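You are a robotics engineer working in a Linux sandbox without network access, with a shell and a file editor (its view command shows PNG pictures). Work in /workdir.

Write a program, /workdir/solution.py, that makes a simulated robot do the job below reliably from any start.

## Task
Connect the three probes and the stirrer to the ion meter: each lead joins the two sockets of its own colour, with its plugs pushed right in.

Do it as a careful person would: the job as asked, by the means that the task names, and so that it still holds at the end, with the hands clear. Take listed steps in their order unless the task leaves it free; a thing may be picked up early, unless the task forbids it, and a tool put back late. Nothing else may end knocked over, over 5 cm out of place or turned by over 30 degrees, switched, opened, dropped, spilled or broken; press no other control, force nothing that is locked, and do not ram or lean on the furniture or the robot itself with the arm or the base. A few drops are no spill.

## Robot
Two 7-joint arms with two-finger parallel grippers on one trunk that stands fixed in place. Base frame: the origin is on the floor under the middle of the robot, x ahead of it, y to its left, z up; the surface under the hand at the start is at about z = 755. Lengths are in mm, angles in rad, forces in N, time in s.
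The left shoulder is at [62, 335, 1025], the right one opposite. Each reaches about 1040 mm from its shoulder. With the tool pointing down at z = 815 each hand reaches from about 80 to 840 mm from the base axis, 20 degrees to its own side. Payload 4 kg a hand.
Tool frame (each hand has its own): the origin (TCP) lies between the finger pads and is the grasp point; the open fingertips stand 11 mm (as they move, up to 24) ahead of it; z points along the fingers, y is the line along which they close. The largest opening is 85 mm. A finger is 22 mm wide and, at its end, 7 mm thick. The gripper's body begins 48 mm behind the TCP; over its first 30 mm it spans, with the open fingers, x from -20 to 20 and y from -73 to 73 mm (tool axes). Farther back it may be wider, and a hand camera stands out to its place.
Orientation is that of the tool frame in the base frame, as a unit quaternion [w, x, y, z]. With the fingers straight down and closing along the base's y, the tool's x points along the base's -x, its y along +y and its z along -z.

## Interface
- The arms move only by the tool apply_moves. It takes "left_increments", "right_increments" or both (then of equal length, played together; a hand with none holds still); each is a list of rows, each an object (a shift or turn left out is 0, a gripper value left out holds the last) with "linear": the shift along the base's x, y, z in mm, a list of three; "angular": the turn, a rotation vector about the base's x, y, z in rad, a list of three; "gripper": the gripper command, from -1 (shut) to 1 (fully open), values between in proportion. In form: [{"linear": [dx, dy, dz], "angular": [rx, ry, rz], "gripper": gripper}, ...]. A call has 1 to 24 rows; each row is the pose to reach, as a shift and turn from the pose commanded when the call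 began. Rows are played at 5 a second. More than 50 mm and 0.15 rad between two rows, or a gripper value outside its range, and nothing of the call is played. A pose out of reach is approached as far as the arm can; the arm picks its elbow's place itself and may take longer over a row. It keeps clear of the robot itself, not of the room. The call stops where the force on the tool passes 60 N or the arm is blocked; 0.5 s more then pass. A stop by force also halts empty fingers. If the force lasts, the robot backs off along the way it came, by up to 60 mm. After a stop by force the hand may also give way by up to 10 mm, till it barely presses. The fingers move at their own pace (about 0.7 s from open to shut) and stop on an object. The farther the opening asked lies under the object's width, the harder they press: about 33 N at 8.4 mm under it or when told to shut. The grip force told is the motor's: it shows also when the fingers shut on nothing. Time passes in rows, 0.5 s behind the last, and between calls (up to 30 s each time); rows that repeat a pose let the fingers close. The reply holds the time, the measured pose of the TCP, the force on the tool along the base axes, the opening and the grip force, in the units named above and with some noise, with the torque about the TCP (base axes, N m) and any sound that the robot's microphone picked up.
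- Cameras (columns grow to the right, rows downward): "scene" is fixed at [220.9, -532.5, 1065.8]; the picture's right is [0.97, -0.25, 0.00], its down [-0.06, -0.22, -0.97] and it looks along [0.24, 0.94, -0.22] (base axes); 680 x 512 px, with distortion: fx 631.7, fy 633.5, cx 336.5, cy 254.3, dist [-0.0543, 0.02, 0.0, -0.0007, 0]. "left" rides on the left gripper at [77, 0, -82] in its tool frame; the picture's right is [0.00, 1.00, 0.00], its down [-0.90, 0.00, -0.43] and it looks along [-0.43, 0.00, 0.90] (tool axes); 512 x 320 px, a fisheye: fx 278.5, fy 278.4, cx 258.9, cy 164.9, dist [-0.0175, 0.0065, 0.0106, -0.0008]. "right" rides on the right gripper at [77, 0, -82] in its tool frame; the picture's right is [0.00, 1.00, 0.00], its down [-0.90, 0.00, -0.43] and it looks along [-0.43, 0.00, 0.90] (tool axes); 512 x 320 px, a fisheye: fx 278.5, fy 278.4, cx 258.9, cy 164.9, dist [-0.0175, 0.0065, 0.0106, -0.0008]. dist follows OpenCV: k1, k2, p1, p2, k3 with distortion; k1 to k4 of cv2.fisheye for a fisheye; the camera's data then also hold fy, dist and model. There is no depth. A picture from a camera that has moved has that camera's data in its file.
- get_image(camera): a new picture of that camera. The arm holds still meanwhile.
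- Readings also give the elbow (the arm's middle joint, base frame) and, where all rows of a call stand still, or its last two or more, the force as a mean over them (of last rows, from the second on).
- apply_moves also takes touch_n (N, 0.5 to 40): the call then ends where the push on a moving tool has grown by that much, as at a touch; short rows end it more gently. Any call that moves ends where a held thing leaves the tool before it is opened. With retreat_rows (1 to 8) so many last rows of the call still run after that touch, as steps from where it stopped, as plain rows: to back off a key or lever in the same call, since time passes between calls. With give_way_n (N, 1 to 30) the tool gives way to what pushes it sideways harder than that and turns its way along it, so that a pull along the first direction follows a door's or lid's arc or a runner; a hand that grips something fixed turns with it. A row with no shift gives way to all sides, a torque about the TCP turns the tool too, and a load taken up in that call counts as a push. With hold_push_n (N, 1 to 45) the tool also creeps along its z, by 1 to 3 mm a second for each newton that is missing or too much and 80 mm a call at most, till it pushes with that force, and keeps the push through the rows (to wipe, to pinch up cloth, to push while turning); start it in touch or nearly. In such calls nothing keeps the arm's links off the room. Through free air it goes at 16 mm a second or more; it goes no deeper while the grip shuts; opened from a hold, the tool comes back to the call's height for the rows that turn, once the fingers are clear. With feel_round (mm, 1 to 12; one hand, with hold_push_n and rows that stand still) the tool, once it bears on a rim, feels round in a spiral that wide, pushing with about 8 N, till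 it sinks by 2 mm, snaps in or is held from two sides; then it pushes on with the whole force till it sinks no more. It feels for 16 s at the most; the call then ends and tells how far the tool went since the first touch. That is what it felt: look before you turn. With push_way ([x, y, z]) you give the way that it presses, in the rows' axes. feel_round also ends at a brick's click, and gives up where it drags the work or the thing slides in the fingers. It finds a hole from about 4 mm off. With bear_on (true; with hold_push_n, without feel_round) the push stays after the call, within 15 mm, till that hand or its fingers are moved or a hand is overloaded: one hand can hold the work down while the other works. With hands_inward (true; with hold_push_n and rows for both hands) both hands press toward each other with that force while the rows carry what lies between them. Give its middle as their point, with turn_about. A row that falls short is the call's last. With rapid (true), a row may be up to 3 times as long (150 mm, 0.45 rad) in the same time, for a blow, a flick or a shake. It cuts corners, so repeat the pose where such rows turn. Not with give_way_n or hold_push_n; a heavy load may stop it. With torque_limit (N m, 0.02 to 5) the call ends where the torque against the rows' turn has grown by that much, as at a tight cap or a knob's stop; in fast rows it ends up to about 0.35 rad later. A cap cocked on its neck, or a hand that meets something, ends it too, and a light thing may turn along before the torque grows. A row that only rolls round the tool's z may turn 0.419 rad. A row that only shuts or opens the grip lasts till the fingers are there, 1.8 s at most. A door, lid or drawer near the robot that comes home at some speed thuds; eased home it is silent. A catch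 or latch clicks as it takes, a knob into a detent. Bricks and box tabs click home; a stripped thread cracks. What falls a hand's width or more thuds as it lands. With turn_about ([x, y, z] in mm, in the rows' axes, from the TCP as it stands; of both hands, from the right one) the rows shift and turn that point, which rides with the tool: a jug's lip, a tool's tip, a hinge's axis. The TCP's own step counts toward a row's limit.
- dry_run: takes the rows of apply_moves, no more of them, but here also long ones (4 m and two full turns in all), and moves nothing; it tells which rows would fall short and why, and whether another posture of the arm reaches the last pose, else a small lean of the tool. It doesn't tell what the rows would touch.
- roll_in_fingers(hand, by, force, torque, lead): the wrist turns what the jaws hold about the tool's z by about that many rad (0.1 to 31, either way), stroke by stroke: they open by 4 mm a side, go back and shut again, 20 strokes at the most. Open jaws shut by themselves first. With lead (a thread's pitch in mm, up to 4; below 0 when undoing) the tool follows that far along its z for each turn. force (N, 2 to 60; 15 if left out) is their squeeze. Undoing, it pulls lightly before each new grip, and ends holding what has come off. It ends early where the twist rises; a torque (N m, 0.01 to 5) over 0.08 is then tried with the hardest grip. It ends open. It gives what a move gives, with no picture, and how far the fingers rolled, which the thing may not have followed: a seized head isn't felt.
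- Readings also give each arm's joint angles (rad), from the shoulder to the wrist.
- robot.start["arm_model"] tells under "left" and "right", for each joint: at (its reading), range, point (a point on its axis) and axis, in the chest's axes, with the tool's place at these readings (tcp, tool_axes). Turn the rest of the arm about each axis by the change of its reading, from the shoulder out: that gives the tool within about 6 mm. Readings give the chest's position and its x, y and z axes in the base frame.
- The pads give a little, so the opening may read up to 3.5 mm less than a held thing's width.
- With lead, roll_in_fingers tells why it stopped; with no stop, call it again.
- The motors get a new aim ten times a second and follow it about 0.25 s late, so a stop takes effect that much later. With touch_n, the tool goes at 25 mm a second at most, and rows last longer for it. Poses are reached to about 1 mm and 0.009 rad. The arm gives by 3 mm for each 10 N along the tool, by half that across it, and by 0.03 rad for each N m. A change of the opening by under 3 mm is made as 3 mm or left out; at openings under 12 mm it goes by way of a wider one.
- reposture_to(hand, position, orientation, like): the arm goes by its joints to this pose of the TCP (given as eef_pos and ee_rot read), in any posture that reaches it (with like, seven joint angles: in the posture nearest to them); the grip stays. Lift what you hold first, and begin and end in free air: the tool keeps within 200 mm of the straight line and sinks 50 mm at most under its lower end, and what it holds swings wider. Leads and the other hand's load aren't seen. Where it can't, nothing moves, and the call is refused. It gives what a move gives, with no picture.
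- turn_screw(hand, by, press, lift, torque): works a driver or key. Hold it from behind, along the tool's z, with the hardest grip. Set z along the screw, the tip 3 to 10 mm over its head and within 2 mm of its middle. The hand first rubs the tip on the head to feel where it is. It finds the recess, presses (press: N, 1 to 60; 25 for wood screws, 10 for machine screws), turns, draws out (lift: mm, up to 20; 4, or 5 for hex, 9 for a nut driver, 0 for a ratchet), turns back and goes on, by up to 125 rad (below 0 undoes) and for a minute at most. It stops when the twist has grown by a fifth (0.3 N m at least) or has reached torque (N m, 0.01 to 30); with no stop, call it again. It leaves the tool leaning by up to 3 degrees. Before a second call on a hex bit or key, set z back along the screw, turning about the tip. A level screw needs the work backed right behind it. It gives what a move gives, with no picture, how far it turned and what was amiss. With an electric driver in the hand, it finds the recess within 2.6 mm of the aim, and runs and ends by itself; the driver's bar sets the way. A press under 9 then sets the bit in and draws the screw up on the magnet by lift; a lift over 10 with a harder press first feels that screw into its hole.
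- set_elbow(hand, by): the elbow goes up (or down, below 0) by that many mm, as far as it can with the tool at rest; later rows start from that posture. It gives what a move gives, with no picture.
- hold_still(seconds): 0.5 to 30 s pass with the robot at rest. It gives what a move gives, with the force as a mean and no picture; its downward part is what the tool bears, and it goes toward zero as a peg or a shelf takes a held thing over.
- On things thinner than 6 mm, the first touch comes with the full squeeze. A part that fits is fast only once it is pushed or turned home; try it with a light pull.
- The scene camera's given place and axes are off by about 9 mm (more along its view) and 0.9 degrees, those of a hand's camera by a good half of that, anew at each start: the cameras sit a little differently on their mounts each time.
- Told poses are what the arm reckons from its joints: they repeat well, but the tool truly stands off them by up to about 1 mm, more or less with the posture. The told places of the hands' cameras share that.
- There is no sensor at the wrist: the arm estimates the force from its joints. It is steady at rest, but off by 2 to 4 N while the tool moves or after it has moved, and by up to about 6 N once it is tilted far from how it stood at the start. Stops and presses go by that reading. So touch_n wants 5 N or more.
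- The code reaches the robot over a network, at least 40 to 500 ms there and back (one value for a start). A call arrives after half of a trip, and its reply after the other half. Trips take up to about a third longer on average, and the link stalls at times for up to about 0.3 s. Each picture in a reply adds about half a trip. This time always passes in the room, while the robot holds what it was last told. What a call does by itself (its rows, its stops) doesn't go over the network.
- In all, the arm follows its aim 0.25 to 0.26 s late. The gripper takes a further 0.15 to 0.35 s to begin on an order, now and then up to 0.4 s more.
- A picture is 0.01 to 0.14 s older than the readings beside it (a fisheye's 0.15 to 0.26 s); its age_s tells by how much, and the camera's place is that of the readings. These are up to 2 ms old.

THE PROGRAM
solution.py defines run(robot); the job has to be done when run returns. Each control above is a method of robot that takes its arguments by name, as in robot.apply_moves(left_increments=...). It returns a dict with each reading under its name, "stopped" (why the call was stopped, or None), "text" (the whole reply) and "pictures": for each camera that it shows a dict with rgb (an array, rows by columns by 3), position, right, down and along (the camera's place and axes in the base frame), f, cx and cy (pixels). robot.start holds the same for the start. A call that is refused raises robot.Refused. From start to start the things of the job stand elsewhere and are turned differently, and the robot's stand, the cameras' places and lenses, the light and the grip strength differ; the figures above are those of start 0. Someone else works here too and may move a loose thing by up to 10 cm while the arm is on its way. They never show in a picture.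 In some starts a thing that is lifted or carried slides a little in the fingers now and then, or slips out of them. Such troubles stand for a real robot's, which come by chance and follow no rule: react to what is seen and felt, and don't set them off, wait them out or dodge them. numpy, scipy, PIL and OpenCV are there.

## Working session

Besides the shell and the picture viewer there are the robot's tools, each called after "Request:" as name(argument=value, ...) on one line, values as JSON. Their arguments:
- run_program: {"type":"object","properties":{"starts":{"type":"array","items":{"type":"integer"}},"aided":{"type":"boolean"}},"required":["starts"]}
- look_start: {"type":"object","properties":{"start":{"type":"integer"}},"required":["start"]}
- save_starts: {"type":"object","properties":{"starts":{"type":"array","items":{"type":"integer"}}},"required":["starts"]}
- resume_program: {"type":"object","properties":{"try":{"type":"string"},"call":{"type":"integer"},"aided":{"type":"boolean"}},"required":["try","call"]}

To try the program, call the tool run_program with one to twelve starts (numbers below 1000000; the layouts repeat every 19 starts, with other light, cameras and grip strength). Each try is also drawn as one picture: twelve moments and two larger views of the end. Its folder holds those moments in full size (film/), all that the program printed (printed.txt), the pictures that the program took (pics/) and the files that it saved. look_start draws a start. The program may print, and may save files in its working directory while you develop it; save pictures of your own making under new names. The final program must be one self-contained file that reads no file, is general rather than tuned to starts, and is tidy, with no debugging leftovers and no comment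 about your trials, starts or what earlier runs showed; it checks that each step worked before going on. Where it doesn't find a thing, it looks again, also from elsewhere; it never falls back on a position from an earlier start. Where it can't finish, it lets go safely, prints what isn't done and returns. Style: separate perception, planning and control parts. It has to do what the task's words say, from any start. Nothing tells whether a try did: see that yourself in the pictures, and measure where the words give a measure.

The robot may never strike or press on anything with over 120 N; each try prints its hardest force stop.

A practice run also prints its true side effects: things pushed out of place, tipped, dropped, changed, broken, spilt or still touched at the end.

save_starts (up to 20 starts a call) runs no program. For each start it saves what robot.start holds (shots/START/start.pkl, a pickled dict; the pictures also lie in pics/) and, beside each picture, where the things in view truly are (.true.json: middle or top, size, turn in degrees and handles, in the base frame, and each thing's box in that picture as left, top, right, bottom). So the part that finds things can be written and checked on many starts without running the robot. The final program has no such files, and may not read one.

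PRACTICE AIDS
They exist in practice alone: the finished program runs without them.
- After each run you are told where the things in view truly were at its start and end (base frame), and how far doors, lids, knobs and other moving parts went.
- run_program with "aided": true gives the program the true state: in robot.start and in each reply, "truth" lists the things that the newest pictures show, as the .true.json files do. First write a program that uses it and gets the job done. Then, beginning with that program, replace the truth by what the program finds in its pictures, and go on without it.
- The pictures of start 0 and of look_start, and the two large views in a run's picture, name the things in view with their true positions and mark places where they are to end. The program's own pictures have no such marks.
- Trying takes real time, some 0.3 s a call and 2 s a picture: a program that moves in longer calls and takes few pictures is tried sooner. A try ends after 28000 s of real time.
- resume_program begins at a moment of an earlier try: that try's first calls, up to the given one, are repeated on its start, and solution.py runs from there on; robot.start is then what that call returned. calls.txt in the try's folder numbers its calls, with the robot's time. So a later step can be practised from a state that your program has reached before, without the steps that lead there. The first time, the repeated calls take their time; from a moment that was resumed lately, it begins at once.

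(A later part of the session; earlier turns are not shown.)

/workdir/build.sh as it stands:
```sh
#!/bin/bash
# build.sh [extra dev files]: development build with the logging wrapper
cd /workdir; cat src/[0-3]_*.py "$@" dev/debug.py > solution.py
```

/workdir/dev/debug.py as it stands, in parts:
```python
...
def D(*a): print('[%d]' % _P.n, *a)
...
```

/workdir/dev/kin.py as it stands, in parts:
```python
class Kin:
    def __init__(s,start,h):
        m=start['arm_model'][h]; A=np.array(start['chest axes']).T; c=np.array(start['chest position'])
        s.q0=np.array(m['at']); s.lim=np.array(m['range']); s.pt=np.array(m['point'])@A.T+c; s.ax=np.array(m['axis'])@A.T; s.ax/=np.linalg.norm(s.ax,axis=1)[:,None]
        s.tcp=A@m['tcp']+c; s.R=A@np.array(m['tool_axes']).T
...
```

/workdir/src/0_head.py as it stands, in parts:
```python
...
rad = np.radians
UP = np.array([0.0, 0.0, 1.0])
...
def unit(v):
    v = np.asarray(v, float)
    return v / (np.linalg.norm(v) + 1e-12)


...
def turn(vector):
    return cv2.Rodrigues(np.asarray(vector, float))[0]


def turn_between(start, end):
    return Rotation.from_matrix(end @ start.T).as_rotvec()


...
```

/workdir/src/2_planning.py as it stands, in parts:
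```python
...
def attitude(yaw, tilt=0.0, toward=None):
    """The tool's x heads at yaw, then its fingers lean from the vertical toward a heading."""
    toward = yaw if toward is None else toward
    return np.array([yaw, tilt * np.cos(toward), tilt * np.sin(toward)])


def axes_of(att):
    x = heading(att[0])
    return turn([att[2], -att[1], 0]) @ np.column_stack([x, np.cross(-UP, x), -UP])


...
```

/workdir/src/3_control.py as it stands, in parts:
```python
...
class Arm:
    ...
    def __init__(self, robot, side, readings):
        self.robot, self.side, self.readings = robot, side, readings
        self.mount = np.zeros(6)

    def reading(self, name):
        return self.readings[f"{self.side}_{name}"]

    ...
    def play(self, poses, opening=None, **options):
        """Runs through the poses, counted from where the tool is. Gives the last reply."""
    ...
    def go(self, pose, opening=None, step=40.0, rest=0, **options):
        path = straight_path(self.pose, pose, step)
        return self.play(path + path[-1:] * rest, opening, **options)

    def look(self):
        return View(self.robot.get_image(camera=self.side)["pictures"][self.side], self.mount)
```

Request:
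run_program(starts=[0,1,10], aided=true)

```text
start 0: the program ran to its end; ended at 70 s after 41 calls; force stops 0; side effects: none; picture: runs/010_start0/film.png
truly, at the start (base frame, mm): yellow lead middle [411.0, 228.0, 758.0]; yellow lead plug middle [406.0, -14.0, 761.0], turned -1.0 degrees; yellow lead plug middle [421.0, 470.0, 761.0], turned -2.0 degrees; blue lead middle [462.0, 272.0, 758.0]; blue lead plug middle [455.0, 30.0, 761.0], turned -2.0 degrees; blue lead plug middle [473.0, 513.0, 761.0], turned -2.0 degrees; red lead middle [526.0, 190.0, 759.0]; red lead plug middle [527.0, -49.0, 761.0], turned 2.0 degrees; red lead plug middle [533.0, 428.0, 761.0], turned -9.0 degrees; green lead middle [506.0, 245.0, 758.0]; green lead plug middle [510.0, 6.0, 761.0], turned 10.0 degrees; green lead plug middle [520.0, 486.0, 761.0], turned -2.0 degrees; autosampler drawer middle [653.0, -152.0, 959.0], slid to 0.0 (shut 0.0, open 150.0); liquid chromatograph pump key middle [576.0, -120.0, 838.0], slid to -0.0 (shut 0.0, open 3.0); liquid chromatograph power switch middle [575.0, -60.0, 809.0], turned to 24.0 degrees (shut 0.0, open 24.0); liquid chromatograph prime key middle [576.0, -170.0, 838.0], slid to -0.0 (shut 0.0, open 3.0)
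truly, at the end (base frame, mm): yellow lead middle [411.0, 228.0, 758.0]; yellow lead plug middle [406.0, -14.0, 761.0], turned -1.0 degrees; yellow lead plug middle [421.0, 470.0, 761.0], turned -2.0 degrees; blue lead middle [462.0, 272.0, 758.0]; blue lead plug middle [455.0, 30.0, 761.0], turned -2.0 degrees; blue lead plug middle [473.0, 513.0, 761.0], turned -2.0 degrees; red lead middle [526.0, 190.0, 759.0]; red lead plug middle [527.0, -49.0, 761.0], turned 2.0 degrees; red lead plug middle [533.0, 428.0, 761.0], turned -9.0 degrees; green lead middle [506.0, 245.0, 758.0]; green lead plug middle [510.0, 6.0, 761.0], turned 10.0 degrees; green lead plug middle [520.0, 486.0, 761.0], turned -2.0 degrees; liquid chromatograph power switch middle [575.0, -60.0, 809.0], turned to 24.0 degrees (shut 0.0, open 24.0); liquid chromatograph pump key middle [576.0, -120.0, 838.0], slid to -0.0 (shut 0.0, open 3.0); liquid chromatograph prime key middle [576.0, -170.0, 838.0], slid to -0.0 (shut 0.0, open 3.0); autosampler drawer middle [653.0, -152.0, 959.0], slid to 0.0 (shut 0.0, open 150.0)
truly, parts that move: autosampler drawer slides from 0 (shut) to 150 (open) mm: 0 at the start, 0 to 0 on the way, 0 at the end; liquid chromatograph pump key slides from 0 (shut) to 3 (open) mm: -0 at the start, -0 to -0 on the way, -0 at the end; liquid chromatograph power switch turns from 0 (shut) to 24 (open) degrees: 24 at the start, 24 to 24 on the way, 24 at the end; liquid chromatograph prime key slides from 0 (shut) to 3 (open) mm: -0 at the start, -0 to -0 on the way, -0 at the end; liquid chromatograph stop key slides from 0 (shut) to 3 (open) mm: -0 at the start, -0 to -0 on the way, -0 at the end; liquid chromatograph inject key slides from 0 (shut) to 3 (open) mm: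 -0 at the start, -0 to -0 on the way, -0 at the end; column cabinet drawer slides from 0 (shut) to 360 (open) mm: 0 at the start, 0 to 0 on the way, 0 at the end
[2] right [ 359.6  -49.8 1059.9] err 0.5 [ 0.7  0.3  0.1  1.5 -0.1  1.4  2.5] [ 153. -252. 1428.]
[4] right [ 360.    19.8 1020.2] err 0.3 [1.1 0.3 0.  1.7 0.3 1.  1.9] [ 117. -235. 1431.]
[7] left [ 379.6  360.2 1070.4] err 0.6 [ 0.5  0.1  0.6  1.7 -0.   1.4 -2.5] [ 102.  317. 1443.]
[9] left [ 430.7  320.1 1059.3] err 1.0 [ 0.5 -0.1  0.5  2.   0.1  0.9 -2.8] [  18.  362. 1442.]
[9] meter [620. 155.] -14.999999999999998 0.9168479442596436
[9] stand [587. 392.] 9.0 0.9840651750564575
[11] left [569.7 441.8 998.2] err 0.4 [-0.   0.4  0.6  1.7 -0.8  1.  -1.6] [ 221.  343. 1414.]
[13] left [ 532.7  424.3 1012.8] err 0.7 [ 0.4  0.1  0.6  2.  -0.   0.5 -1.4] [ 123.  310. 1440.]
[15] left [ 627.4  437.4 1036.9] err 0.3 [ 0.   0.6  0.5  1.2 -0.3  1.3 -1. ] [ 283.  325. 1382.]
[17] left [ 525.6  399.  1023.2] err 0.6 [-0.4  0.  -0.1  2.3 -1.9  0.2  1.9] [  75.  341. 1445.]
[19] left [533.9 363.5 899.2] err 0.8 [ 0.4  0.4  0.6  2.4 -2.9  0.5  2.7] [ 219.  261. 1408.]
[21] left [ 554.9  352.9 1022.4] err 0.9 [-1.2  0.8 -1.7  2.  -1.9 -0.9  3.1] [ 159.  600. 1332.]
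[23] left [ 429.7  439.6 1000.7] err 0.9 [-1.1  0.6 -1.5  1.8 -2.4 -1.4  2.6] [ 167.  547. 1369.]
[25] left [430.  440.5 929.8] err 0.5 [-0.6  0.5 -0.9  2.  -2.3 -1.2  0.8] [ 215.  438. 1401.]
[29] right [520.2 160.6 890.8] err 1.1 [1.  0.8 0.1 1.2 0.4 0.9 2. ] [ 224.  -61. 1304.]
[31] right [530.5 175.9 870.9] err 0.5 [1.3 0.9 0.4 1.4 0.3 0.6 1.1] [ 163.  -24. 1295.]
[33] right [547.1 184.8 896.8] err 0.5 [ 1.3  0.9  0.6  1.3 -0.   0.6  0.6] [ 153.  -20. 1293.]
[35] right [556.5 189.4 889.8] err 0.8 [ 1.5  1.1  1.   1.2 -0.2  0.7 -0.2] [  91.   45. 1214.]
[37] right [560.5 171.1 894.8] err 0.9 [ 1.6  1.3  1.2  1.1 -0.4  0.9 -1.1] [  71.   72. 1150.]
[39] right [570.6 147.6 923.7] err 0.8 [ 1.4  1.2  1.3  1.  -0.6  1.2 -1.5] [ 130.   53. 1184.]
[41] right [420.1  44.9 929.8] err 0.2 [ 1.4  1.1  1.3  1.  -0.6  1.8 -2. ] [ 137.   40. 1210.]

start 1: the program ran to its end; ended at 65 s after 41 calls; force stops 0; side effects: none; picture: runs/010_start1/film.png
truly, at the start (base frame, mm): yellow lead middle [372.0, 78.0, 758.0]; yellow lead plug middle [371.0, -164.0, 761.0], turned -2.0 degrees; yellow lead plug middle [383.0, 320.0, 761.0], turned -1.0 degrees; blue lead middle [342.0, 213.0, 758.0]; blue lead plug middle [343.0, -29.0, 761.0], turned 0.0 degrees; blue lead plug middle [345.0, 454.0, 761.0], turned 0.0 degrees; red lead middle [403.0, 169.0, 758.0]; red lead plug middle [393.0, -73.0, 761.0], turned -4.0 degrees; red lead plug middle [413.0, 411.0, 761.0], turned -3.0 degrees; green lead middle [437.0, 209.0, 758.0]; green lead plug middle [424.0, -32.0, 761.0], turned -4.0 degrees; green lead plug middle [455.0, 450.0, 761.0], turned -3.0 degrees; liquid chromatograph power switch middle [475.0, -160.0, 809.0], turned to 24.0 degrees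 (shut 0.0, open 24.0); liquid chromatograph pump key middle [476.0, -220.0, 838.0], slid to -0.0 (shut 0.0, open 3.0); autosampler drawer middle [553.0, -252.0, 959.0], slid to 0.0 (shut 0.0, open 150.0); liquid chromatograph prime key middle [476.0, -270.0, 838.0], slid to -0.0 (shut 0.0, open 3.0)
truly, at the end (base frame, mm): yellow lead middle [372.0, 78.0, 758.0]; yellow lead plug middle [371.0, -164.0, 761.0], turned -2.0 degrees; blue lead middle [342.0, 213.0, 758.0]; blue lead plug middle [343.0, -29.0, 761.0], turned 0.0 degrees; blue lead plug middle [345.0, 454.0, 761.0], turned 0.0 degrees; red lead middle [403.0, 169.0, 758.0]; red lead plug middle [393.0, -73.0, 761.0], turned -4.0 degrees; red lead plug middle [413.0, 411.0, 761.0], turned -3.0 degrees; green lead middle [437.0, 209.0, 758.0]; green lead plug middle [424.0, -32.0, 761.0], turned -4.0 degrees; green lead plug middle [455.0, 450.0, 761.0], turned -3.0 degrees; liquid chromatograph power switch middle [475.0, -160.0, 809.0], turned to 24.0 degrees (shut 0.0, open 24.0); liquid chromatograph pump key middle [476.0, -220.0, 838.0], slid to -0.0 (shut 0.0, open 3.0); liquid chromatograph prime key middle [476.0, -270.0, 838.0], slid to -0.0 (shut 0.0, open 3.0); autosampler drawer middle [553.0, -252.0, 959.0], slid to 0.0 (shut 0.0, open 150.0); column cabinet drawer middle [422.0, -102.0, 636.0], slid to 0.0 (shut 0.0, open 360.0)
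truly, parts that move: liquid chromatograph power switch turns from 0 (shut) to 24 (open) degrees: 24 at the start, 24 to 24 on the way, 24 at the end; liquid chromatograph pump key slides from 0 (shut) to 3 (open) mm: -0 at the start, -0 to -0 on the way, -0 at the end; autosampler drawer slides from 0 (shut) to 150 (open) mm: 0 at the start, 0 to 0 on the way, 0 at the end; liquid chromatograph prime key slides from 0 (shut) to 3 (open) mm: -0 at the start, -0 to -0 on the way, -0 at the end; liquid chromatograph stop key slides from 0 (shut) to 3 (open) mm: -0 at the start, -0 to -0 on the way, -0 at the end; liquid chromatograph inject key slides from 0 (shut) to 3 (open) mm: -0 at the start, -0 to -0 on the way, -0 at the end; column cabinet drawer slides from 0 (shut) to 360 (open) mm: 0 at the start, 0 to 0 on the way, 0 at the end
[2] right [ 359.7  -49.5 1059.9] err 0.6 [ 0.6  0.3 -0.1  1.5 -0.   1.4  2.4] [ 165. -263. 1427.]
[4] right [ 360.3   19.6 1020.4] err 0.6 [ 0.9  0.3 -0.1  1.7  0.4  1.   1.9] [ 129. -244. 1431.]
[7] left [ 379.9  359.8 1070.1] err 0.2 [ 0.7  0.1  0.9  1.7 -0.1  1.5 -2.4] [ 104.  304. 1443.]
[9] left [ 429.8  320.1 1060.1] err 0.2 [ 0.8 -0.2  0.6  2.   0.2  0.9 -2.8] [  20.  380. 1441.]
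[9] meter [530.  44.] 12.000000000000002 0.9371821880340576
[9] stand [500. 284.] 14.999999999999998 0.9327473044395447
[11] left [481.6 339.7 998. ] err 0.2 [ 0.7  0.1  1.1  2.1 -0.8  0.8 -1.7] [ 115.  296. 1441.]
[13] left [ 446.7  318.9 1012.8] err 0.1 [ 0.9 -0.1  0.7  2.2  0.6  0.7 -2.2] [  49.  356. 1445.]
[15] left [ 539.2  335.5 1036.3] err 0.5 [ 0.5  0.3  0.7  1.6 -0.3  1.2 -1.1] [ 189.  270. 1421.]
[17] left [ 438.9  293.8 1024.2] err 0.7 [-0.6 -0.3 -0.7  2.5  1.3 -0.1 -1.6] [ -33.  269. 1431.]
[19] left [450.6 249.8 898.5] err 0.3 [-1.6 -0.8 -1.7  2.5  0.9 -0.3 -1.6] [  62.   35. 1325.]
[21] left [ 467.2  247.7 1023.1] err 0.7 [-2.   0.1 -2.2  2.2  0.1  0.4  0.6] [  35.  344. 1445.]
[23] left [430.  440.6 999.9] err 0.6 [-2.5 -0.4 -1.9  1.8 -0.3  1.1  0.6] [ 190.  212. 1408.]
[25] left [430.4 440.  929.8] err 0.4 [-2.2 -0.9 -1.5  2.  -0.7  1.  -0.7] [ 258.   54. 1274.]
[29] right [433.7  24.1 892.7] err 0.3 [0.9 0.4 0.  1.9 0.5 0.4 1.8] [ 181. -193. 1404.]
[31] right [446.9  35.6 880.1] err 0.7 [ 1.1  0.5  0.4  2.1  0.3 -0.   1.2] [ 149. -151. 1395.]
[33] right [468.4  40.2 907.2] err 0.3 [ 0.9  0.4  0.2  2.  -0.   0.1  0.8] [ 177. -194. 1406.]
[35] right [470.6  35.2 896.2] err 0.7 [ 1.4  0.6  0.6  2.2 -0.5 -0.2  0.4] [ 111. -110. 1380.]
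[37] right [469.3  31.7 895.6] err 0.6 [ 1.6  0.7  0.8  2.1 -1.  -0.2  0.2] [  65.  -69. 1355.]
[39] right [478.7  -2.6 914.6] err 0.6 [ 1.7  0.7  1.2  2.  -0.9  0.4 -0.9] [  35.  -44. 1332.]
[41] right [330.3 -65.3 929.7] err 0.8 [ 1.7  0.8  1.2  1.6 -0.4  1.4 -1.9] [  41.  -15. 1303.]

start 10: the program ran to its end; ended at 21 s after 21 calls; force stops 0; side effects: none; picture: runs/010_start10/film.png
truly, at the start (base frame, mm): yellow lead middle [448.0, 204.0, 758.0]; yellow lead plug middle [430.0, -37.0, 761.0], turned -4.0 degrees; yellow lead plug middle [470.0, 445.0, 761.0], turned -5.0 degrees; blue lead middle [520.0, 160.0, 759.0]; blue lead plug middle [505.0, -81.0, 761.0], turned -9.0 degrees; blue lead plug middle [524.0, 400.0, 761.0], turned -4.0 degrees; red lead middle [514.0, 85.0, 758.0]; red lead plug middle [451.0, -145.0, 761.0], turned -16.0 degrees; red lead plug middle [550.0, 321.0, 761.0], turned -5.0 degrees; green lead middle [562.0, 91.0, 758.0]; green lead plug middle [519.0, -147.0, 761.0], turned -11.0 degrees; green lead plug middle [609.0, 328.0, 761.0], turned -11.0 degrees; liquid chromatograph power switch middle [625.0, -160.0, 809.0], turned to 24.0 degrees (shut 0.0, open 24.0); liquid chromatograph pump key middle [626.0, -220.0, 838.0], slid to -0.0 (shut 0.0, open 3.0); autosampler drawer middle [703.0, -252.0, 959.0], slid to 0.0 (shut 0.0, open 150.0); liquid chromatograph prime key middle [626.0, -270.0, 838.0], slid to -0.0 (shut 0.0, open 3.0)
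truly, at the end (base frame, mm): yellow lead middle [448.0, 204.0, 758.0]; yellow lead plug middle [430.0, -37.0, 761.0], turned -4.0 degrees; yellow lead plug middle [470.0, 445.0, 761.0], turned -5.0 degrees; blue lead middle [520.0, 160.0, 759.0]; blue lead plug middle [505.0, -81.0, 761.0], turned -9.0 degrees; blue lead plug middle [524.0, 400.0, 761.0], turned -4.0 degrees; red lead middle [514.0, 85.0, 758.0]; red lead plug middle [451.0, -145.0, 761.0], turned -16.0 degrees; red lead plug middle [550.0, 321.0, 761.0], turned -5.0 degrees; green lead middle [562.0, 91.0, 758.0]; green lead plug middle [519.0, -147.0, 761.0], turned -11.0 degrees; green lead plug middle [609.0, 328.0, 761.0], turned -11.0 degrees; probe stand middle [759.0, 325.0, 837.0], turned -58.0 degrees; liquid chromatograph stop key middle [626.0, -415.0, 1103.0], slid to -0.0 (shut 0.0, open 3.0); liquid chromatograph inject key middle [626.0, -415.0, 1139.0], slid to -0.0 (shut 0.0, open 3.0); liquid chromatograph pump key middle [626.0, -220.0, 838.0], slid to -0.0 (shut 0.0, open 3.0)
truly, parts that move: liquid chromatograph power switch turns from 0 (shut) to 24 (open) degrees: 24 at the start, 24 to 24 on the way, 24 at the end; liquid chromatograph pump key slides from 0 (shut) to 3 (open) mm: -0 at the start, -0 to -0 on the way, -0 at the end; autosampler drawer slides from 0 (shut) to 150 (open) mm: 0 at the start, 0 to 0 on the way, 0 at the end; liquid chromatograph prime key slides from 0 (shut) to 3 (open) mm: -0 at the start, -0 to -0 on the way, -0 at the end; liquid chromatograph stop key slides from 0 (shut) to 3 (open) mm: -0 at the start, -0 to -0 on the way, -0 at the end; liquid chromatograph inject key slides from 0 (shut) to 3 (open) mm: -0 at the start, -0 to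 -0 on the way, -0 at the end
m so far: 55 N | 
[13] left [ 568.4  330.9 1027.7] err 59.6 [-0.7  1.2 -2.1  1.8  1.6  1.9  3.1] [ 358.  590. 1171.]
# 14 left hand out of reach, approached as far as the arm can: row 1 (row 1: joint 7 at its end (1 is at the shoulder); short by 21.0 mm and 0.105 rad) | hardest press of base, trunk or arm so far: 55 N | 
[15] left [ 568.4  330.9 1027.5] err 145.5 [-0.7  1.2 -2.1  1.8  1.6  1.9  3.1] [ 357.  589. 1172.]
# 16 left hand out of reach, approached as far as the arm can: row 1 (row 1: joint 7 at its end (1 is at the shoulder); short by 3.0 mm and 0.105 rad) | hardest press of base, trunk or arm so far: 55 N | s
[17] left [ 568.4  330.7 1027.4] err 56.8 [-0.6  1.3 -2.2  1.8  1.6  2.   3.1] [ 380.  578. 1140.]
# 18 left hand out of reach, approached as far as the arm can: row 1 (row 1: joint 7 at its end (1 is at the shoulder); short by 12.0 mm and 0.105 rad) | hardest press of base, trunk or arm so far: 55 N | 
[19] left [ 568.4  331.  1027.6] err 176.7 [-0.6  1.3 -2.2  1.8  1.6  2.   3.1] [ 380.  578. 1141.]
# 20 left hand out of reach, approached as far as the arm can: row 1 (row 1: joint 7 at its end (1 is at the shoulder); short by 4.0 mm and 0.105 rad) | hardest press of base, trunk or arm so far: 55 N | s
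# 21 apply_moves REFUSED row 1 steps farther than a row can; nothing moved
Traceback (most recent call last):
  File "solution.py", line 333, in run
    try: _run(_P)
         ~~~~^^^^
  File "solution.py", line 291, in run
    look(L,(F+P)/2,290,A(-50,35,-10))
    ~~~~^^^^^^^^^^^^^^^^^^^^^^^^^^^^^
  File "solution.py", line 277, in look
    def look(arm,T,d,a): return at(arm,viewing_pose(T,d,a)[0],a)
                                ~~^^^^^^^^^^^^^^^^^^^^^^^^^^^^^^
  File "solution.py", line 275, in at
    arm.go((np.array(p,float),axes_of(a)),op,rest=2); v=arm.look()
    ~~~~~~^^^^^^^^^^^^^^^^^^^^^^^^^^^^^^^^^^^^^^^^^^
  File "solution.py", line 265, in go
    return self.play(path + path[-1:] * rest, opening, **options)
           ~~~~~~~~~^^^^^^^^^^^^^^^^^^^^^^^^^^^^^^^^^^^^^^^^^^^^^
  File "solution.py", line 257, in play
    reply = self.robot.apply_moves(**{f"{self.side}_increments": rows}, **options)
  File "solution.py", line 318, in call
    try: rep = f(**kw)
               ~^^^^^^
Refused: row 1 steps farther than a row can; nothing moved
```

```bash
cd /workdir
python - <<'EOF'
import pickle,numpy as np
np.set_printoptions(precision=3,suppress=True,linewidth=160)
st=pickle.load(open('shots/0/start.pkl','rb'))
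for h in('left','right'):
    m=st['arm_model'][h]
    for k,v in m.items(): print(h,k,np.array(v).tolist())
for s in range(19):
    st=pickle.load(open(f'shots/{s}/start.pkl','rb')); print(s,st['chest position'],st['left_joint angles'],st['right_joint angles'],st['arm_model']['left']['point'][1])
EOF
head -30 runs/010_start10/printed.txt | cut -c1-400
```

```text
left at [0.29671, 0.24347, 0.76149, 1.42332, -0.16703, 1.53973, -2.68659]
left range [[-3.05433, 3.05433], [-2.19911, 2.19911], [-3.05433, 3.05433], [0.03491, 2.53073], [-3.05433, 3.05433], [-2.04204, 2.04204], [-3.05433, 3.05433]]
left point [[60.0, 330.0, -128.4], [61.6, 335.1, 0.0], [111.9, 326.4, 204.2], [163.2, 305.9, 407.3], [353.1, 391.8, 400.0], [448.3, 438.2, 396.8], [448.5, 438.1, 229.3]]
left axis [[0.0, 0.0, -1.0], [0.2923, 0.9563, 0.0], [0.2306, -0.0705, 0.9705], [-0.4288, 0.8879, 0.1664], [0.8979, 0.4392, -0.0301], [-0.4394, 0.8983, 0.0001], [0.0009, 0.0006, -1.0]]
left slides [False, False, False, False, False, False, False]
left tcp [448.6, 438.2, 87.3]
left tool_axes [[-1.0, 0.0001, -0.0009], [0.0001, 1.0, 0.0006], [0.0009, 0.0006, -1.0]]
right at [0.86551, 0.37437, 0.05952, 1.19381, -0.02147, 1.57429, 2.33089]
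right range [[-3.05433, 3.05433], [-2.19911, 2.19911], [-3.05433, 3.05433], [0.03491, 2.53073], [-3.05433, 3.05433], [-2.04204, 2.04204], [-3.05433, 3.05433]]
right point [[60.0, -330.0, -128.4], [64.1, -333.5, 0.0], [118.8, -279.0, 195.8], [164.1, -216.1, 391.5], [303.1, -60.7, 392.0], [376.0, 16.2, 392.4], [375.9, 16.3, 224.9]]
right axis [[0.0, 0.0, 1.0], [-0.7615, 0.6482, 0.0], [-0.237, -0.2784, -0.9307], [-0.7242, 0.6892, -0.0217], [-0.6893, -0.7245, -0.0033], [-0.7245, 0.6893, -0.0002], [0.0, 0.0003, 1.0]]
right slides [False, False, False, False, False, False, False]
right tcp [375.9, 16.2, 82.9]
right tool_axes [[-1.0, 0.0005, 0.0], [0.0005, 1.0, -0.0003], [0.0, -0.0003, -1.0]]
0 [0.2, 0.1, 1025.0] [0.297, 0.244, 0.761, 1.424, -0.168, 1.539, -2.686] [0.866, 0.374, 0.059, 1.194, -0.021, 1.574, 2.33] [61.6, 335.1, 0.0]
1 [0.0, 0.0, 1025.0] [0.436, 0.318, 1.011, 1.407, -0.267, 1.56, -2.588] [0.667, 0.323, -0.124, 1.524, 0.04, 1.299, 2.347] [62.3, 334.9, 0.0]
2 [-0.1, -0.0, 1024.8] [0.101, 0.375, 0.597, 1.328, -0.208, 1.499, -2.663] [0.354, 0.429, -0.354, 1.361, 0.148, 1.375, 2.433] [60.5, 335.3, 0.0]
3 [-0.0, 0.2, 1024.8] [1.911, -0.532, 1.342, 1.546, 0.524, 1.703, 2.615] [0.819, 0.353, 0.012, 1.197, -0.005, 1.593, 2.337] [65.1, 328.2, 0.0]
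4 [-0.0, 0.1, 1024.8] [-0.168, 0.316, 0.553, 1.354, -0.164, 1.517, -2.435] [0.881, 0.382, 0.077, 1.258, -0.028, 1.503, 2.334] [59.1, 335.3, 0.0]
5 [0.1, -0.1, 1024.8] [0.421, 0.48, 1.082, 1.389, -0.421, 1.517, -2.506] [0.74, 0.337, -0.045, 1.477, 0.012, 1.326, 2.356] [62.2, 334.9, 0.0]
6 [0.0, 0.0, 1024.9] [0.195, 0.169, 0.728, 1.428, -0.112, 1.585, -2.62] [0.871, 0.375, 0.068, 1.155, -0.024, 1.613, 2.332] [61.0, 335.3, 0.0]
7 [-0.0, 0.1, 1024.8] [0.215, 0.22, 0.661, 1.602, -0.138, 1.367, -2.677] [0.682, 0.314, -0.103, 1.494, 0.033, 1.339, 2.354] [61.1, 335.3, 0.0]
8 [-0.1, 0.1, 1024.8] [0.482, 0.25, 1.119, 1.428, -0.223, 1.602, -2.522] [0.831, 0.356, 0.028, 1.283, -0.01, 1.501, 2.339] [62.5, 334.8, 0.0]
9 [-0.1, 0.0, 1024.9] [0.529, 0.36, 1.077, 1.461, -0.316, 1.508, -2.602] [0.702, 0.316, -0.086, 1.463, 0.026, 1.363, 2.353] [62.7, 334.6, 0.0]
10 [-0.0, 0.0, 1024.9] [-0.436, 0.272, -0.707, 1.438, 0.176, 1.496, 2.875] [0.431, 0.405, -0.232, 1.306, 0.091, 1.44, 2.484] [57.7, 334.9, 0.0]
11 [0.1, 0.1, 1024.9] [0.398, 0.202, 1.014, 1.426, -0.169, 1.607, -2.541] [0.846, 0.377, 0.026, 1.211, -0.01, 1.552, 2.32] [62.1, 335.0, 0.0]
12 [-0.1, -0.0, 1024.9] [0.29, 0.319, 0.654, 1.557, -0.197, 1.333, -2.754] [0.778, 0.339, -0.012, 1.408, 0.003, 1.396, 2.349] [61.5, 335.2, 0.0]
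13 [-0.0, -0.1, 1024.9] [0.508, 0.438, 0.909, 1.501, -0.349, 1.372, -2.717] [0.803, 0.344, 0.007, 1.342, -0.002, 1.456, 2.346] [62.6, 334.7, 0.0]
14 [-0.0, 0.1, 1024.8] [2.072, -0.726, 1.251, 1.616, 0.696, 1.745, 2.368] [0.326, 0.377, -0.36, 1.196, 0.131, 1.592, 2.482] [64.7, 327.4, 0.0]
15 [-0.0, -0.1, 1024.7] [2.051, -0.489, 1.244, 1.614, 0.464, 1.681, 2.351] [0.3, 0.379, -0.401, 1.176, 0.147, 1.614, 2.473] [64.8, 327.5, 0.0]
16 [0.1, 0.2, 1024.8] [0.103, 0.234, 0.466, 1.412, -0.105, 1.52, -2.784] [0.607, 0.295, -0.188, 1.433, 0.054, 1.419, 2.344] [60.6, 335.3, 0.0]
17 [-0.1, -0.2, 1024.9] [-0.066, 0.337, 0.71, 1.342, -0.218, 1.539, -2.388] [0.871, 0.459, 0.0, 1.389, 0.0, 1.293, 2.271] [59.6, 335.4, 0.0]
18 [-0.0, -0.1, 1024.7] [0.175, 0.45, 0.815, 1.314, -0.323, 1.51, -2.534] [0.752, 0.279, 0.007, 1.278, -0.003, 1.585, 2.395] [60.9, 335.3, 0.0]
[2] right [ 359.4  -49.5 1059.7] err 0.8 [ 0.5  0.3 -0.3  1.5  0.   1.4  2.4] [ 174. -274. 1426.]
[4] right [ 360.4   19.8 1020. ] err 0.4 [ 0.8  0.3 -0.3  1.7  0.5  1.1  1.8] [ 141. -249. 1430.]
[7] left [ 379.7  360.7 1069.8] err 0.8 [-1.1  0.6 -1.7  1.7  0.5  1.6  3.1] [ 151.  543. 1376.]
[9] left [ 429.7  319.4 1060.6] err 0.9 [-1.2  0.7 -2.   2.   0.9  1.3  2.7] [ 129.  575. 1360.]
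[9] meter [695.  83.] -9.0 0.5976341366767883
[9] stand [680. 284.] 33.0 0.9485308527946472
# 10 the left upper arm leant on something, up to 58 N | hardest press of base, trunk or arm so far: 55 N | stops so far: 1 | stopped in row 4 (left hand): the arm was blocked (upper arm on something outsi
[11] left [ 513.4  334.  1041.2] err 149.2 [-1.1  0.7 -1.8  1.8  1.   1.2  2.8] [ 173.  583. 1342.]
# 12 left hand out of reach, approached as far as the arm can: row 6 (row 6: joint 7 at its end (1 is at the shoulder); short by 13.0 mm and 0.122 rad) | hardest press of base, trunk or arm so far: 55 N | 
[13] left [ 568.4  330.9 1027.7] err 59.6 [-0.7  1.2 -2.1  1.8  1.6  1.9  3.1] [ 358.  590. 1171.]
# 14 left hand out of reach, approached as far as the arm can: row 1 (row 1: joint 7 at its end (1 is at the shoulder); short by 21.0 mm and 0.105 rad) | hardest press of base, trunk or arm so far: 55 N | 
[15] left [ 568.4  330.9 1027.5] err 145.5 [-0.7  1.2 -2.1  1.8  1.6  1.9  3.1] [ 357.  589. 1172.]
# 16 left hand out of reach, approached as far as the arm can: row 1 (row 1: joint 7 at its end (1 is at the shoulder); short by 3.0 mm and 0.105 rad) | hardest press of base, trunk or arm so far: 55 N | s
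[17] left [ 568.4  330.7 1027.4] err 56.8 [-0.6  1.3 -2.2  1.8  1.6  2.   3.1] [ 380.  578. 1140.]
# 18 left hand out of reach, approached as far as the arm can: row 1 (row 1: joint 7 at its end (1 is at the shoulder); short by 12.0 mm and 0.105 rad) | hardest press of base, trunk or arm so far: 55 N | 
[19] left [ 568.4  331.  1027.6] err 176.7 [-0.6  1.3 -2.2  1.8  1.6  2.   3.1] [ 380.  578. 1141.]
# 20 left hand out of reach, approached as far as the arm can: row 1 (row 1: joint 7 at its end (1 is at the shoulder); short by 4.0 mm and 0.105 rad) | hardest press of base, trunk or arm so far: 55 N | s
# 21 apply_moves REFUSED row 1 steps farther than a row can; nothing moved
Traceback (most recent call last):
  File "solution.py", line 333, in run
    try: _run(_P)
         ~~~~^^^^
  File "solution.py", line 291, in run
    look(L,(F+P)/2,290,A(-50,35,-10))
    ~~~~^^^^^^^^^^^^^^^^^^^^^^^^^^^^^
  File "solution.py", line 277, in look
    def look(arm,T,d,a): return at(arm,viewing_pose(T,d,a)[0],a)
                                ~~^^^^^^^^^^^^^^^^^^^^^^^^^^^^^^
  File "solution.py", line 275, in at
    arm.go((np.array(p,float),axes_of(a)),op,rest=2); v=arm.look()
```

View /workdir/runs/010_start1/film.png

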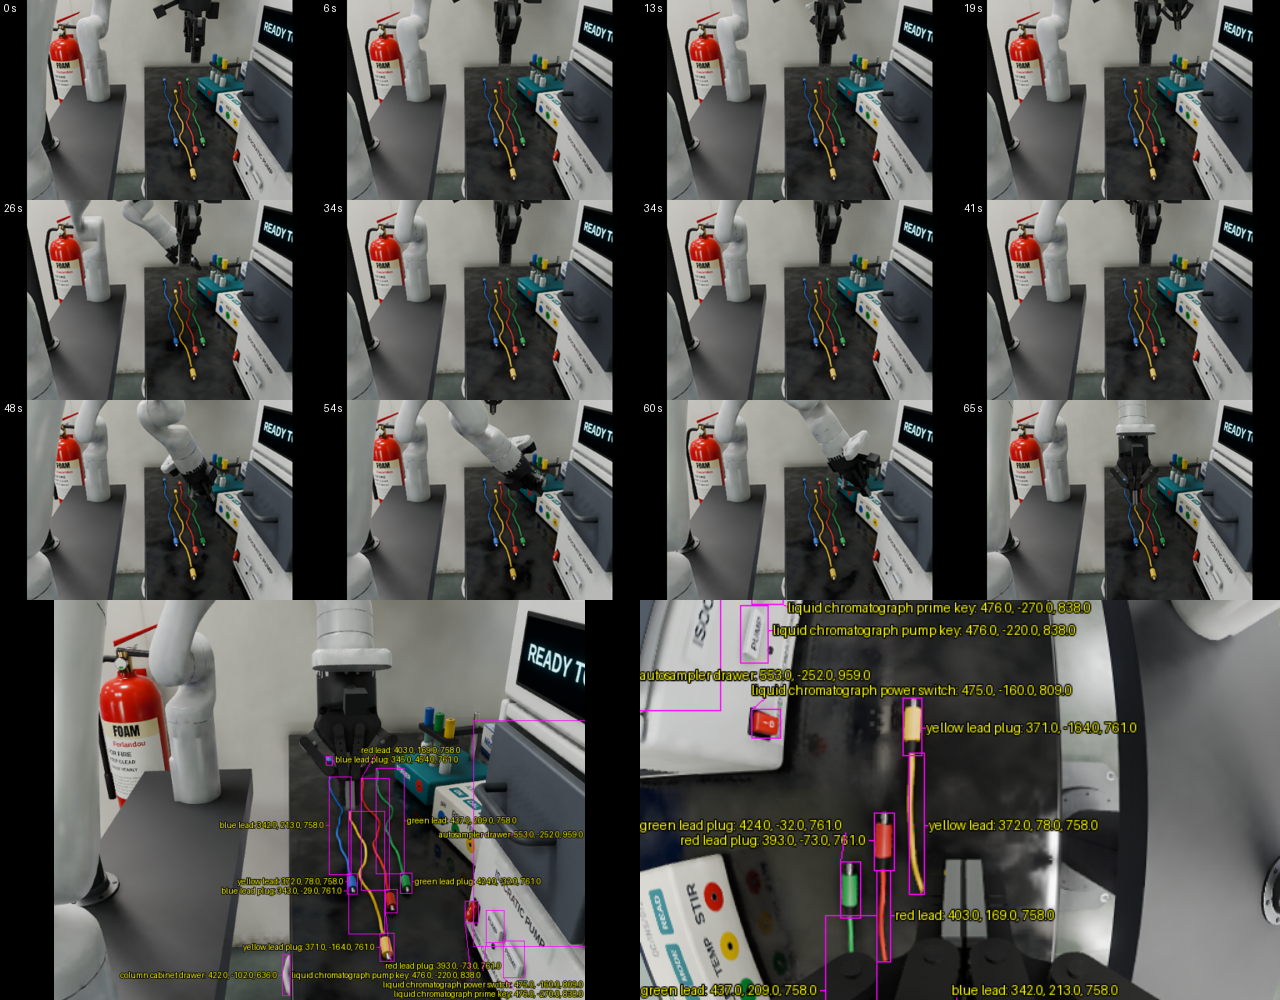

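```bash
cd /workdir; cat >> src/2_planning.py <<'EOF'
class Kinematics:
    """The arm's model: where the tool is in a posture, and which postures reach a pose."""

    TRAVEL_WEIGHTS = np.array([0.7, 1.0, 0.7, 1.0, 0.6, 0.8, 0.5])

    def __init__(self, start, side):
        model = start["arm_model"][side]
        chest_axes, chest = np.array(start["chest axes"]).T, np.array(start["chest position"])
        self.at, self.range = np.array(model["at"]), np.array(model["range"])
        self.points = np.array(model["point"]) @ chest_axes.T + chest
        self.spins = np.array([unit(chest_axes @ axis) for axis in model["axis"]])
        self.tool = chest_axes @ model["tcp"] + chest, chest_axes @ np.array(model["tool_axes"]).T
        (tip, self.upright_axes), points, spins = self.forward(np.zeros(7))
        self.signs = np.sign(spins[:, 1] + spins[:, 2])
        self.shoulder = np.r_[points[0, :2], points[1, 2]]
        self.upper, self.fore, self.hand = np.diff([*points[1::2, 2], tip[2]])

    def forward(self, posture):
        """The tool's pose, and a point and the axis of each joint."""
        axes, shift, points, spins = np.eye(3), np.zeros(3), [], []
        for point, spin, angle in zip(self.points, self.spins, posture - self.at):
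            points.append(axes @ point + shift)
            spins.append(axes @ spin)
            axes = axes @ turn(spin * angle)
            shift = points[-1] - axes @ point
        return (axes @ self.tool[0] + shift, axes @ self.tool[1]), np.array(points), np.array(spins)

    def span(self, pose):
        return pose[0] - pose[1][:, 2] * self.hand - self.shoulder

    def reaches(self, pose):
        return 256 < np.linalg.norm(self.span(pose)) < self.upper + self.fore - 15

    def postures(self, pose):
        """Postures with a raised elbow that reach the pose, and how awkward each is."""
        span = self.span(pose)
        length = np.linalg.norm(span)
        bend = np.arccos(np.clip((length**2 - self.upper**2 - self.fore**2) / (2 * self.upper * self.fore), -1, 1))
        rise = np.arctan2(self.fore * np.sin(bend), self.upper + self.fore * np.cos(bend))
        found, costs = [], []
        for swivel in np.linspace(-0.48, 0.48, 8):
            hinge = turn(unit(span) * swivel) @ unit(np.cross(UP, span))
            along = turn(-hinge * rise) @ unit(span)
            if abs(self.shoulder[1] + along[1] * self.upper) > 470:
                continue
            upper = np.column_stack([np.cross(hinge, along), hinge, along])
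            wrist = (upper @ turn([0, bend, 0])).T @ pose[1] @ self.upright_axes.T
            for first in self.spherical(upper):
                for last in self.spherical(wrist):
                    posture = np.r_[first, bend, last] * self.signs
                    room = np.delete(self.range[:, 1] - np.abs(posture), 3)
                    if room.min() > 0.2:
                        found.append(posture)
                        costs.append(4 * swivel**2 + 3 * np.sum(np.maximum(0.8 - room, 0)) + 0.3 * abs(posture[0]))
        return np.array(found), np.array(costs)

    @staticmethod
    def spherical(axes):
        """The two sets of angles of a roll, bend, roll joint that give these axes."""
        for sign in (1, -1):
            yield (np.arctan2(sign * axes[1, 2], sign * axes[0, 2]), sign * np.arccos(np.clip(axes[2, 2], -1, 1)),
                   np.arctan2(sign * axes[2, 1], -sign * axes[2, 0]))

    def refine(self, posture, pose):
        for _ in range(6):
            (place, axes), points, spins = self.forward(posture)
            slopes = np.vstack([np.cross(spins, place - points).T / 300, spins.T])
            error = np.r_[(pose[0] - place) / 300, turn_between(axes, pose[1])]
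            posture = posture + slopes.T @ np.linalg.solve(slopes @ slopes.T + 1e-3 * np.eye(6), error)
        return posture

    def choose(self, posture, poses):
        """The posture for the first pose that makes the way through all poses easiest, or None."""
        ahead, ahead_costs = None, None
        for pose in reversed(poses):
            found, costs = self.postures(pose)
            if not len(found):
                return None
            if ahead is not None:
                costs = costs + np.min(2 * self.travel(found[:, None], ahead[None]) + ahead_costs, axis=1)
            ahead, ahead_costs = found, costs
        return self.refine(ahead[np.argmin(ahead_costs + self.travel(ahead, posture))], poses[0])

    def travel(self, start, end):
        return np.linalg.norm((end - start) * self.TRAVEL_WEIGHTS, axis=-1)


EOF
cat > dev/t2.py <<'EOF'
import pickle,json,glob,time
for f in ('0_head','1_perception','2_planning'): exec(open(f'/workdir/src/{f}.py').read())
np.set_printoptions(precision=2,suppress=True,linewidth=160)
A=lambda y,t=0,h=None: axes_of(attitude(rad(y),rad(t),None if h is None else rad(h)))
st=pickle.load(open('/workdir/shots/10/start.pkl','rb'))
for h in('left','right'):
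    K=Kinematics(st,h); print(K.signs,K.shoulder,K.upper,K.fore,K.hand,K.upright_axes)
    pose=K.forward(K.at)[0]; f,c=K.postures(pose); print(K.at)
    for q,cc in list(zip(f,c))[::3]:
        p=K.forward(q)[0]; r=K.refine(q,pose); print(q,round(cc,1),p[0]-pose[0],turn_between(p[1],pose[1]),np.abs(r-q).max().round(2),K.forward(r)[0][0]-pose[0])
K=Kinematics(st,'left')
for g,pr in[((330,450),(555,300)),((450,470),(640,400)),((550,320),(730,310)),((310,520),(560,380))]:
    G=(np.r_[g,782.],A(90,25)); P=(np.r_[pr,960.]-[20,-10,0],A(150,65,-30)); S=(np.r_[pr,810.]-[85,40,0],A(5,25))
    for T in(P,S):
        t=time.time(); q=K.choose(K.at,[G,T]); q2=K.choose(q,[T]); dt=time.time()-t
        print(g,q,q2,K.forward(q2)[1][3].round(),round(dt,3)); print('    ',[K.forward(q+(q2-q)*s)[0][0].round().tolist() for s in np.linspace(0,1,5)])
EOF
python dev/t2.py
```

```text
[-1.  1.  1.  1.  1.  1.  1.] [  60.   330.  1024.9] 420.782235574266 314.3486593373266 309.49997031081216 [[-1. -0. -0.]
 [ 0. -1. -0.]
 [-0. -0.  1.]]
[-0.44  0.27 -0.71  1.44  0.18  1.5   2.88]
[-0.72  0.37 -1.18  1.46  0.34  1.54  2.69] 3.4 [-12.93  -2.45   4.24] [ 0. -0.  0.] 0.03 [ 0. -0.  0.]
[ 2.42 -0.37  1.96  1.46 -2.8  -1.54 -0.45] 4.7 [  2.86 -19.24   4.16] [-0. -0.  0.] 0.07 [-0.  0. -0.]
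[ 0.9   0.37  1.18  1.46  2.8  -1.54  0.26] 3.7 [12.03 -3.87 -4.18] [ 0. -0. -0.] 0.04 [0. 0. 0.]
[ 1.  1. -1.  1. -1.  1. -1.] [  60.  -330.  1024.9] 420.8006272849027 314.3666160346504 309.5001831739046 [[-1.  0. -0.]
 [-0. -1. -0.]
 [-0. -0.  1.]]
[ 0.43  0.4  -0.23  1.31  0.09  1.44  2.48]
[ 1.1   0.5   0.89  1.31  2.76 -1.5  -0.26] 3.5 [ 7.28  5.72 -4.72] [-0.  0.  0.] 0.02 [-0.  0. -0.]
[-2.15 -0.45 -2.47  1.31 -0.28  1.47  2.8 ] 4.1 [-14.36  18.07  -3.47] [0. 0. 0.] 0.05 [-0. -0. -0.]
[ 0.67  0.39  0.14  1.31 -0.06  1.44  2.61] 1.9 [ 0.6   2.   -0.72] [-0.  0.  0.] 0.0 [ 0.  0. -0.]
[-2.83 -0.41  2.72  1.31  0.17  1.45  2.42] 5.2 [-11.96  20.9    2.04] [ 0. -0.  0.] 0.05 [-0. -0. -0.]
[ 0.06  0.5  -0.89  1.31 -2.76 -1.5  -0.91] 3.2 [-8.16 -4.37  4.69] [-0.  0.  0.] 0.02 [-0. -0. -0.]
(330, 450) [ 0.13  0.59  0.12  2.44 -1.89 -0.39  0.31] [-0.37  0.48  0.14  2.45 -2.02  1.09 -0.24] [ 240.  406. 1398.] 0.005
     [[330.0, 450.0, 782.0], [366.0, 384.0, 764.0], [423.0, 331.0, 791.0], [486.0, 304.0, 859.0], [535.0, 310.0, 960.0]]
(330, 450) [-0.05  0.6  -0.12  2.43 -1.81 -0.52  0.23] [ 0.17  0.52 -0.14  2.35 -1.03 -0.26  0.7 ] [ 265.  300. 1391.] 0.006
     [[330.0, 450.0, 782.0], [384.0, 414.0, 785.0], [426.0, 368.0, 791.0], [455.0, 315.0, 800.0], [470.0, 260.0, 810.0]]
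(450, 470) [-0.1   0.69 -0.11  2.05 -2.18 -0.63  0.74] [-0.52  0.61  0.12  2.06 -1.76  1.05 -0.54] [ 266.  456. 1369.] 0.005
     [[450.0, 470.0, 782.0], [530.0, 458.0, 778.0], [592.0, 442.0, 812.0], [624.0, 425.0, 876.0], [620.0, 410.0, 960.0]]
(450, 470) [-0.1   0.69 -0.11  2.05 -2.18 -0.63  0.74] [-0.14  0.59 -0.12  2.12 -1.53 -0.08  1.52] [ 291.  369. 1374.] 0.006
     [[450.0, 470.0, 782.0], [492.0, 456.0, 786.0], [526.0, 431.0, 793.0], [547.0, 398.0, 801.0], [555.0, 360.0, 810.0]]
(550, 320) [ 0.45  0.85  0.27  1.63  0.3   0.82 -2.04] [-0.24  0.66  0.11  1.92 -1.98  0.88 -0.61] [ 311.  396. 1356.] 0.006
     [[550.0, 320.0, 782.0], [496.0, 261.0, 764.0], [529.0, 201.0, 800.0], [621.0, 209.0, 874.0], [710.0, 320.0, 960.0]]
(550, 320) [ 0.33  0.84  0.09  1.63  0.47  0.86 -2.18] [ 0.08  0.72 -0.11  1.79  0.69  0.26 -0.87] [ 335.  313. 1343.] 0.006
     [[550.0, 320.0, 782.0], [577.0, 314.0, 780.0], [603.0, 303.0, 784.0], [625.0, 288.0, 794.0], [645.0, 270.0, 810.0]]
(310, 520) [-0.14  0.58  0.12  2.48 -1.49 -0.36  0.17] [-0.6   0.52  0.13  2.3  -1.75  1.12 -0.36] [ 231.  454. 1389.] 0.005
     [[310.0, 520.0, 782.0], [348.0, 454.0, 762.0], [413.0, 402.0, 787.0], [485.0, 380.0, 856.0], [540.0, 390.0, 960.0]]
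(310, 520) [-0.14  0.58  0.12  2.48 -1.49 -0.36  0.17] [-0.11  0.51 -0.14  2.37 -0.56 -0.2   0.48] [ 263.  357. 1393.] 0.005
     [[310.0, 520.0, 782.0], [367.0, 487.0, 783.0], [414.0, 443.0, 788.0], [450.0, 393.0, 798.0], [475.0, 340.0, 810.0]]
```

```bash
cd /workdir; python - <<'EOF'
p='src/2_planning.py'; s=open(p).read()
s=s.replace("TRAVEL_WEIGHTS = np.array([0.7, 1.0, 0.7, 1.0, 0.6, 0.8, 0.5])","TRAVEL_WEIGHTS = np.array([0.6, 1.0, 0.6, 1.0, 0.8, 1.2, 0.3])")
s=s.replace('''    def travel(self, start, end):''','''    def way(self, start, end, step=0.5):
        """Postures and poses between two postures; the TCP keeps to the straight line."""
        first, last = self.forward(start)[0][0], self.forward(end)[0][0]
        count = int(np.ceil(max(self.travel(start, end) / step, np.linalg.norm(last - first) / 150, 1)))
        for t in np.linspace(0, 1, count + 1)[1:]:
            posture = start + (end - start) * t
            posture = self.refine(posture, (first + (last - first) * t, self.forward(posture)[0][1]))
            posture = np.clip(posture, self.range[:, 0] + 0.03, self.range[:, 1] - 0.03)
            yield posture, self.forward(posture)[0]

    def travel(self, start, end):''')
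open(p,'w').write(s)
p='src/3_control.py'; s=open(p).read()
s=s.replace('''        self.mount = np.zeros(6)
''','''        self.kinematics = Kinematics(robot.start, side)
        self.mount = np.zeros(6)
''')
s=s.replace('''    def look(self):''','''    def travel(self, pose, onward=()):
        posture = np.array(self.reading("joint angles"))
        goal = self.kinematics.choose(posture, [pose, *onward])
        way = list(self.kinematics.way(posture, goal))
        for like, (place, axes) in way[:-1] + [(goal, pose)]:
            x, y, z, w = Rotation.from_matrix(axes).as_quat()
            t0=self.readings['time']
            self.readings.update(self.robot.reposture_to(
                hand=self.side, position=list(map(float, place)), orientation=list(map(float, (w, x, y, z))), like=like.tolist()))
            print('     hop %.1fs'%(self.readings['time']-t0), np.round(np.abs(like-self.reading('joint angles')).max(),2), self.place-place, round(np.linalg.norm(turn_between(axes,self.axes)),3))

    def look(self):''')
open(p,'w').write(s)
s=open('dev/e7.py').read()
s=s.replace("arm.go((np.array(p,float),axes_of(a)),op,rest=2); v=arm.look()","arm.travel((np.array(p,float),axes_of(a))); arm.play([arm.pose]*(1 if op is None else 4),op); v=arm.look()")
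s=s.replace("R.go(","R.travel(").replace("L.go(","L.travel(")
open('dev/e7.py','w').write(s)
EOF
./build.sh dev/e7.py
```

```text
(no output)
```

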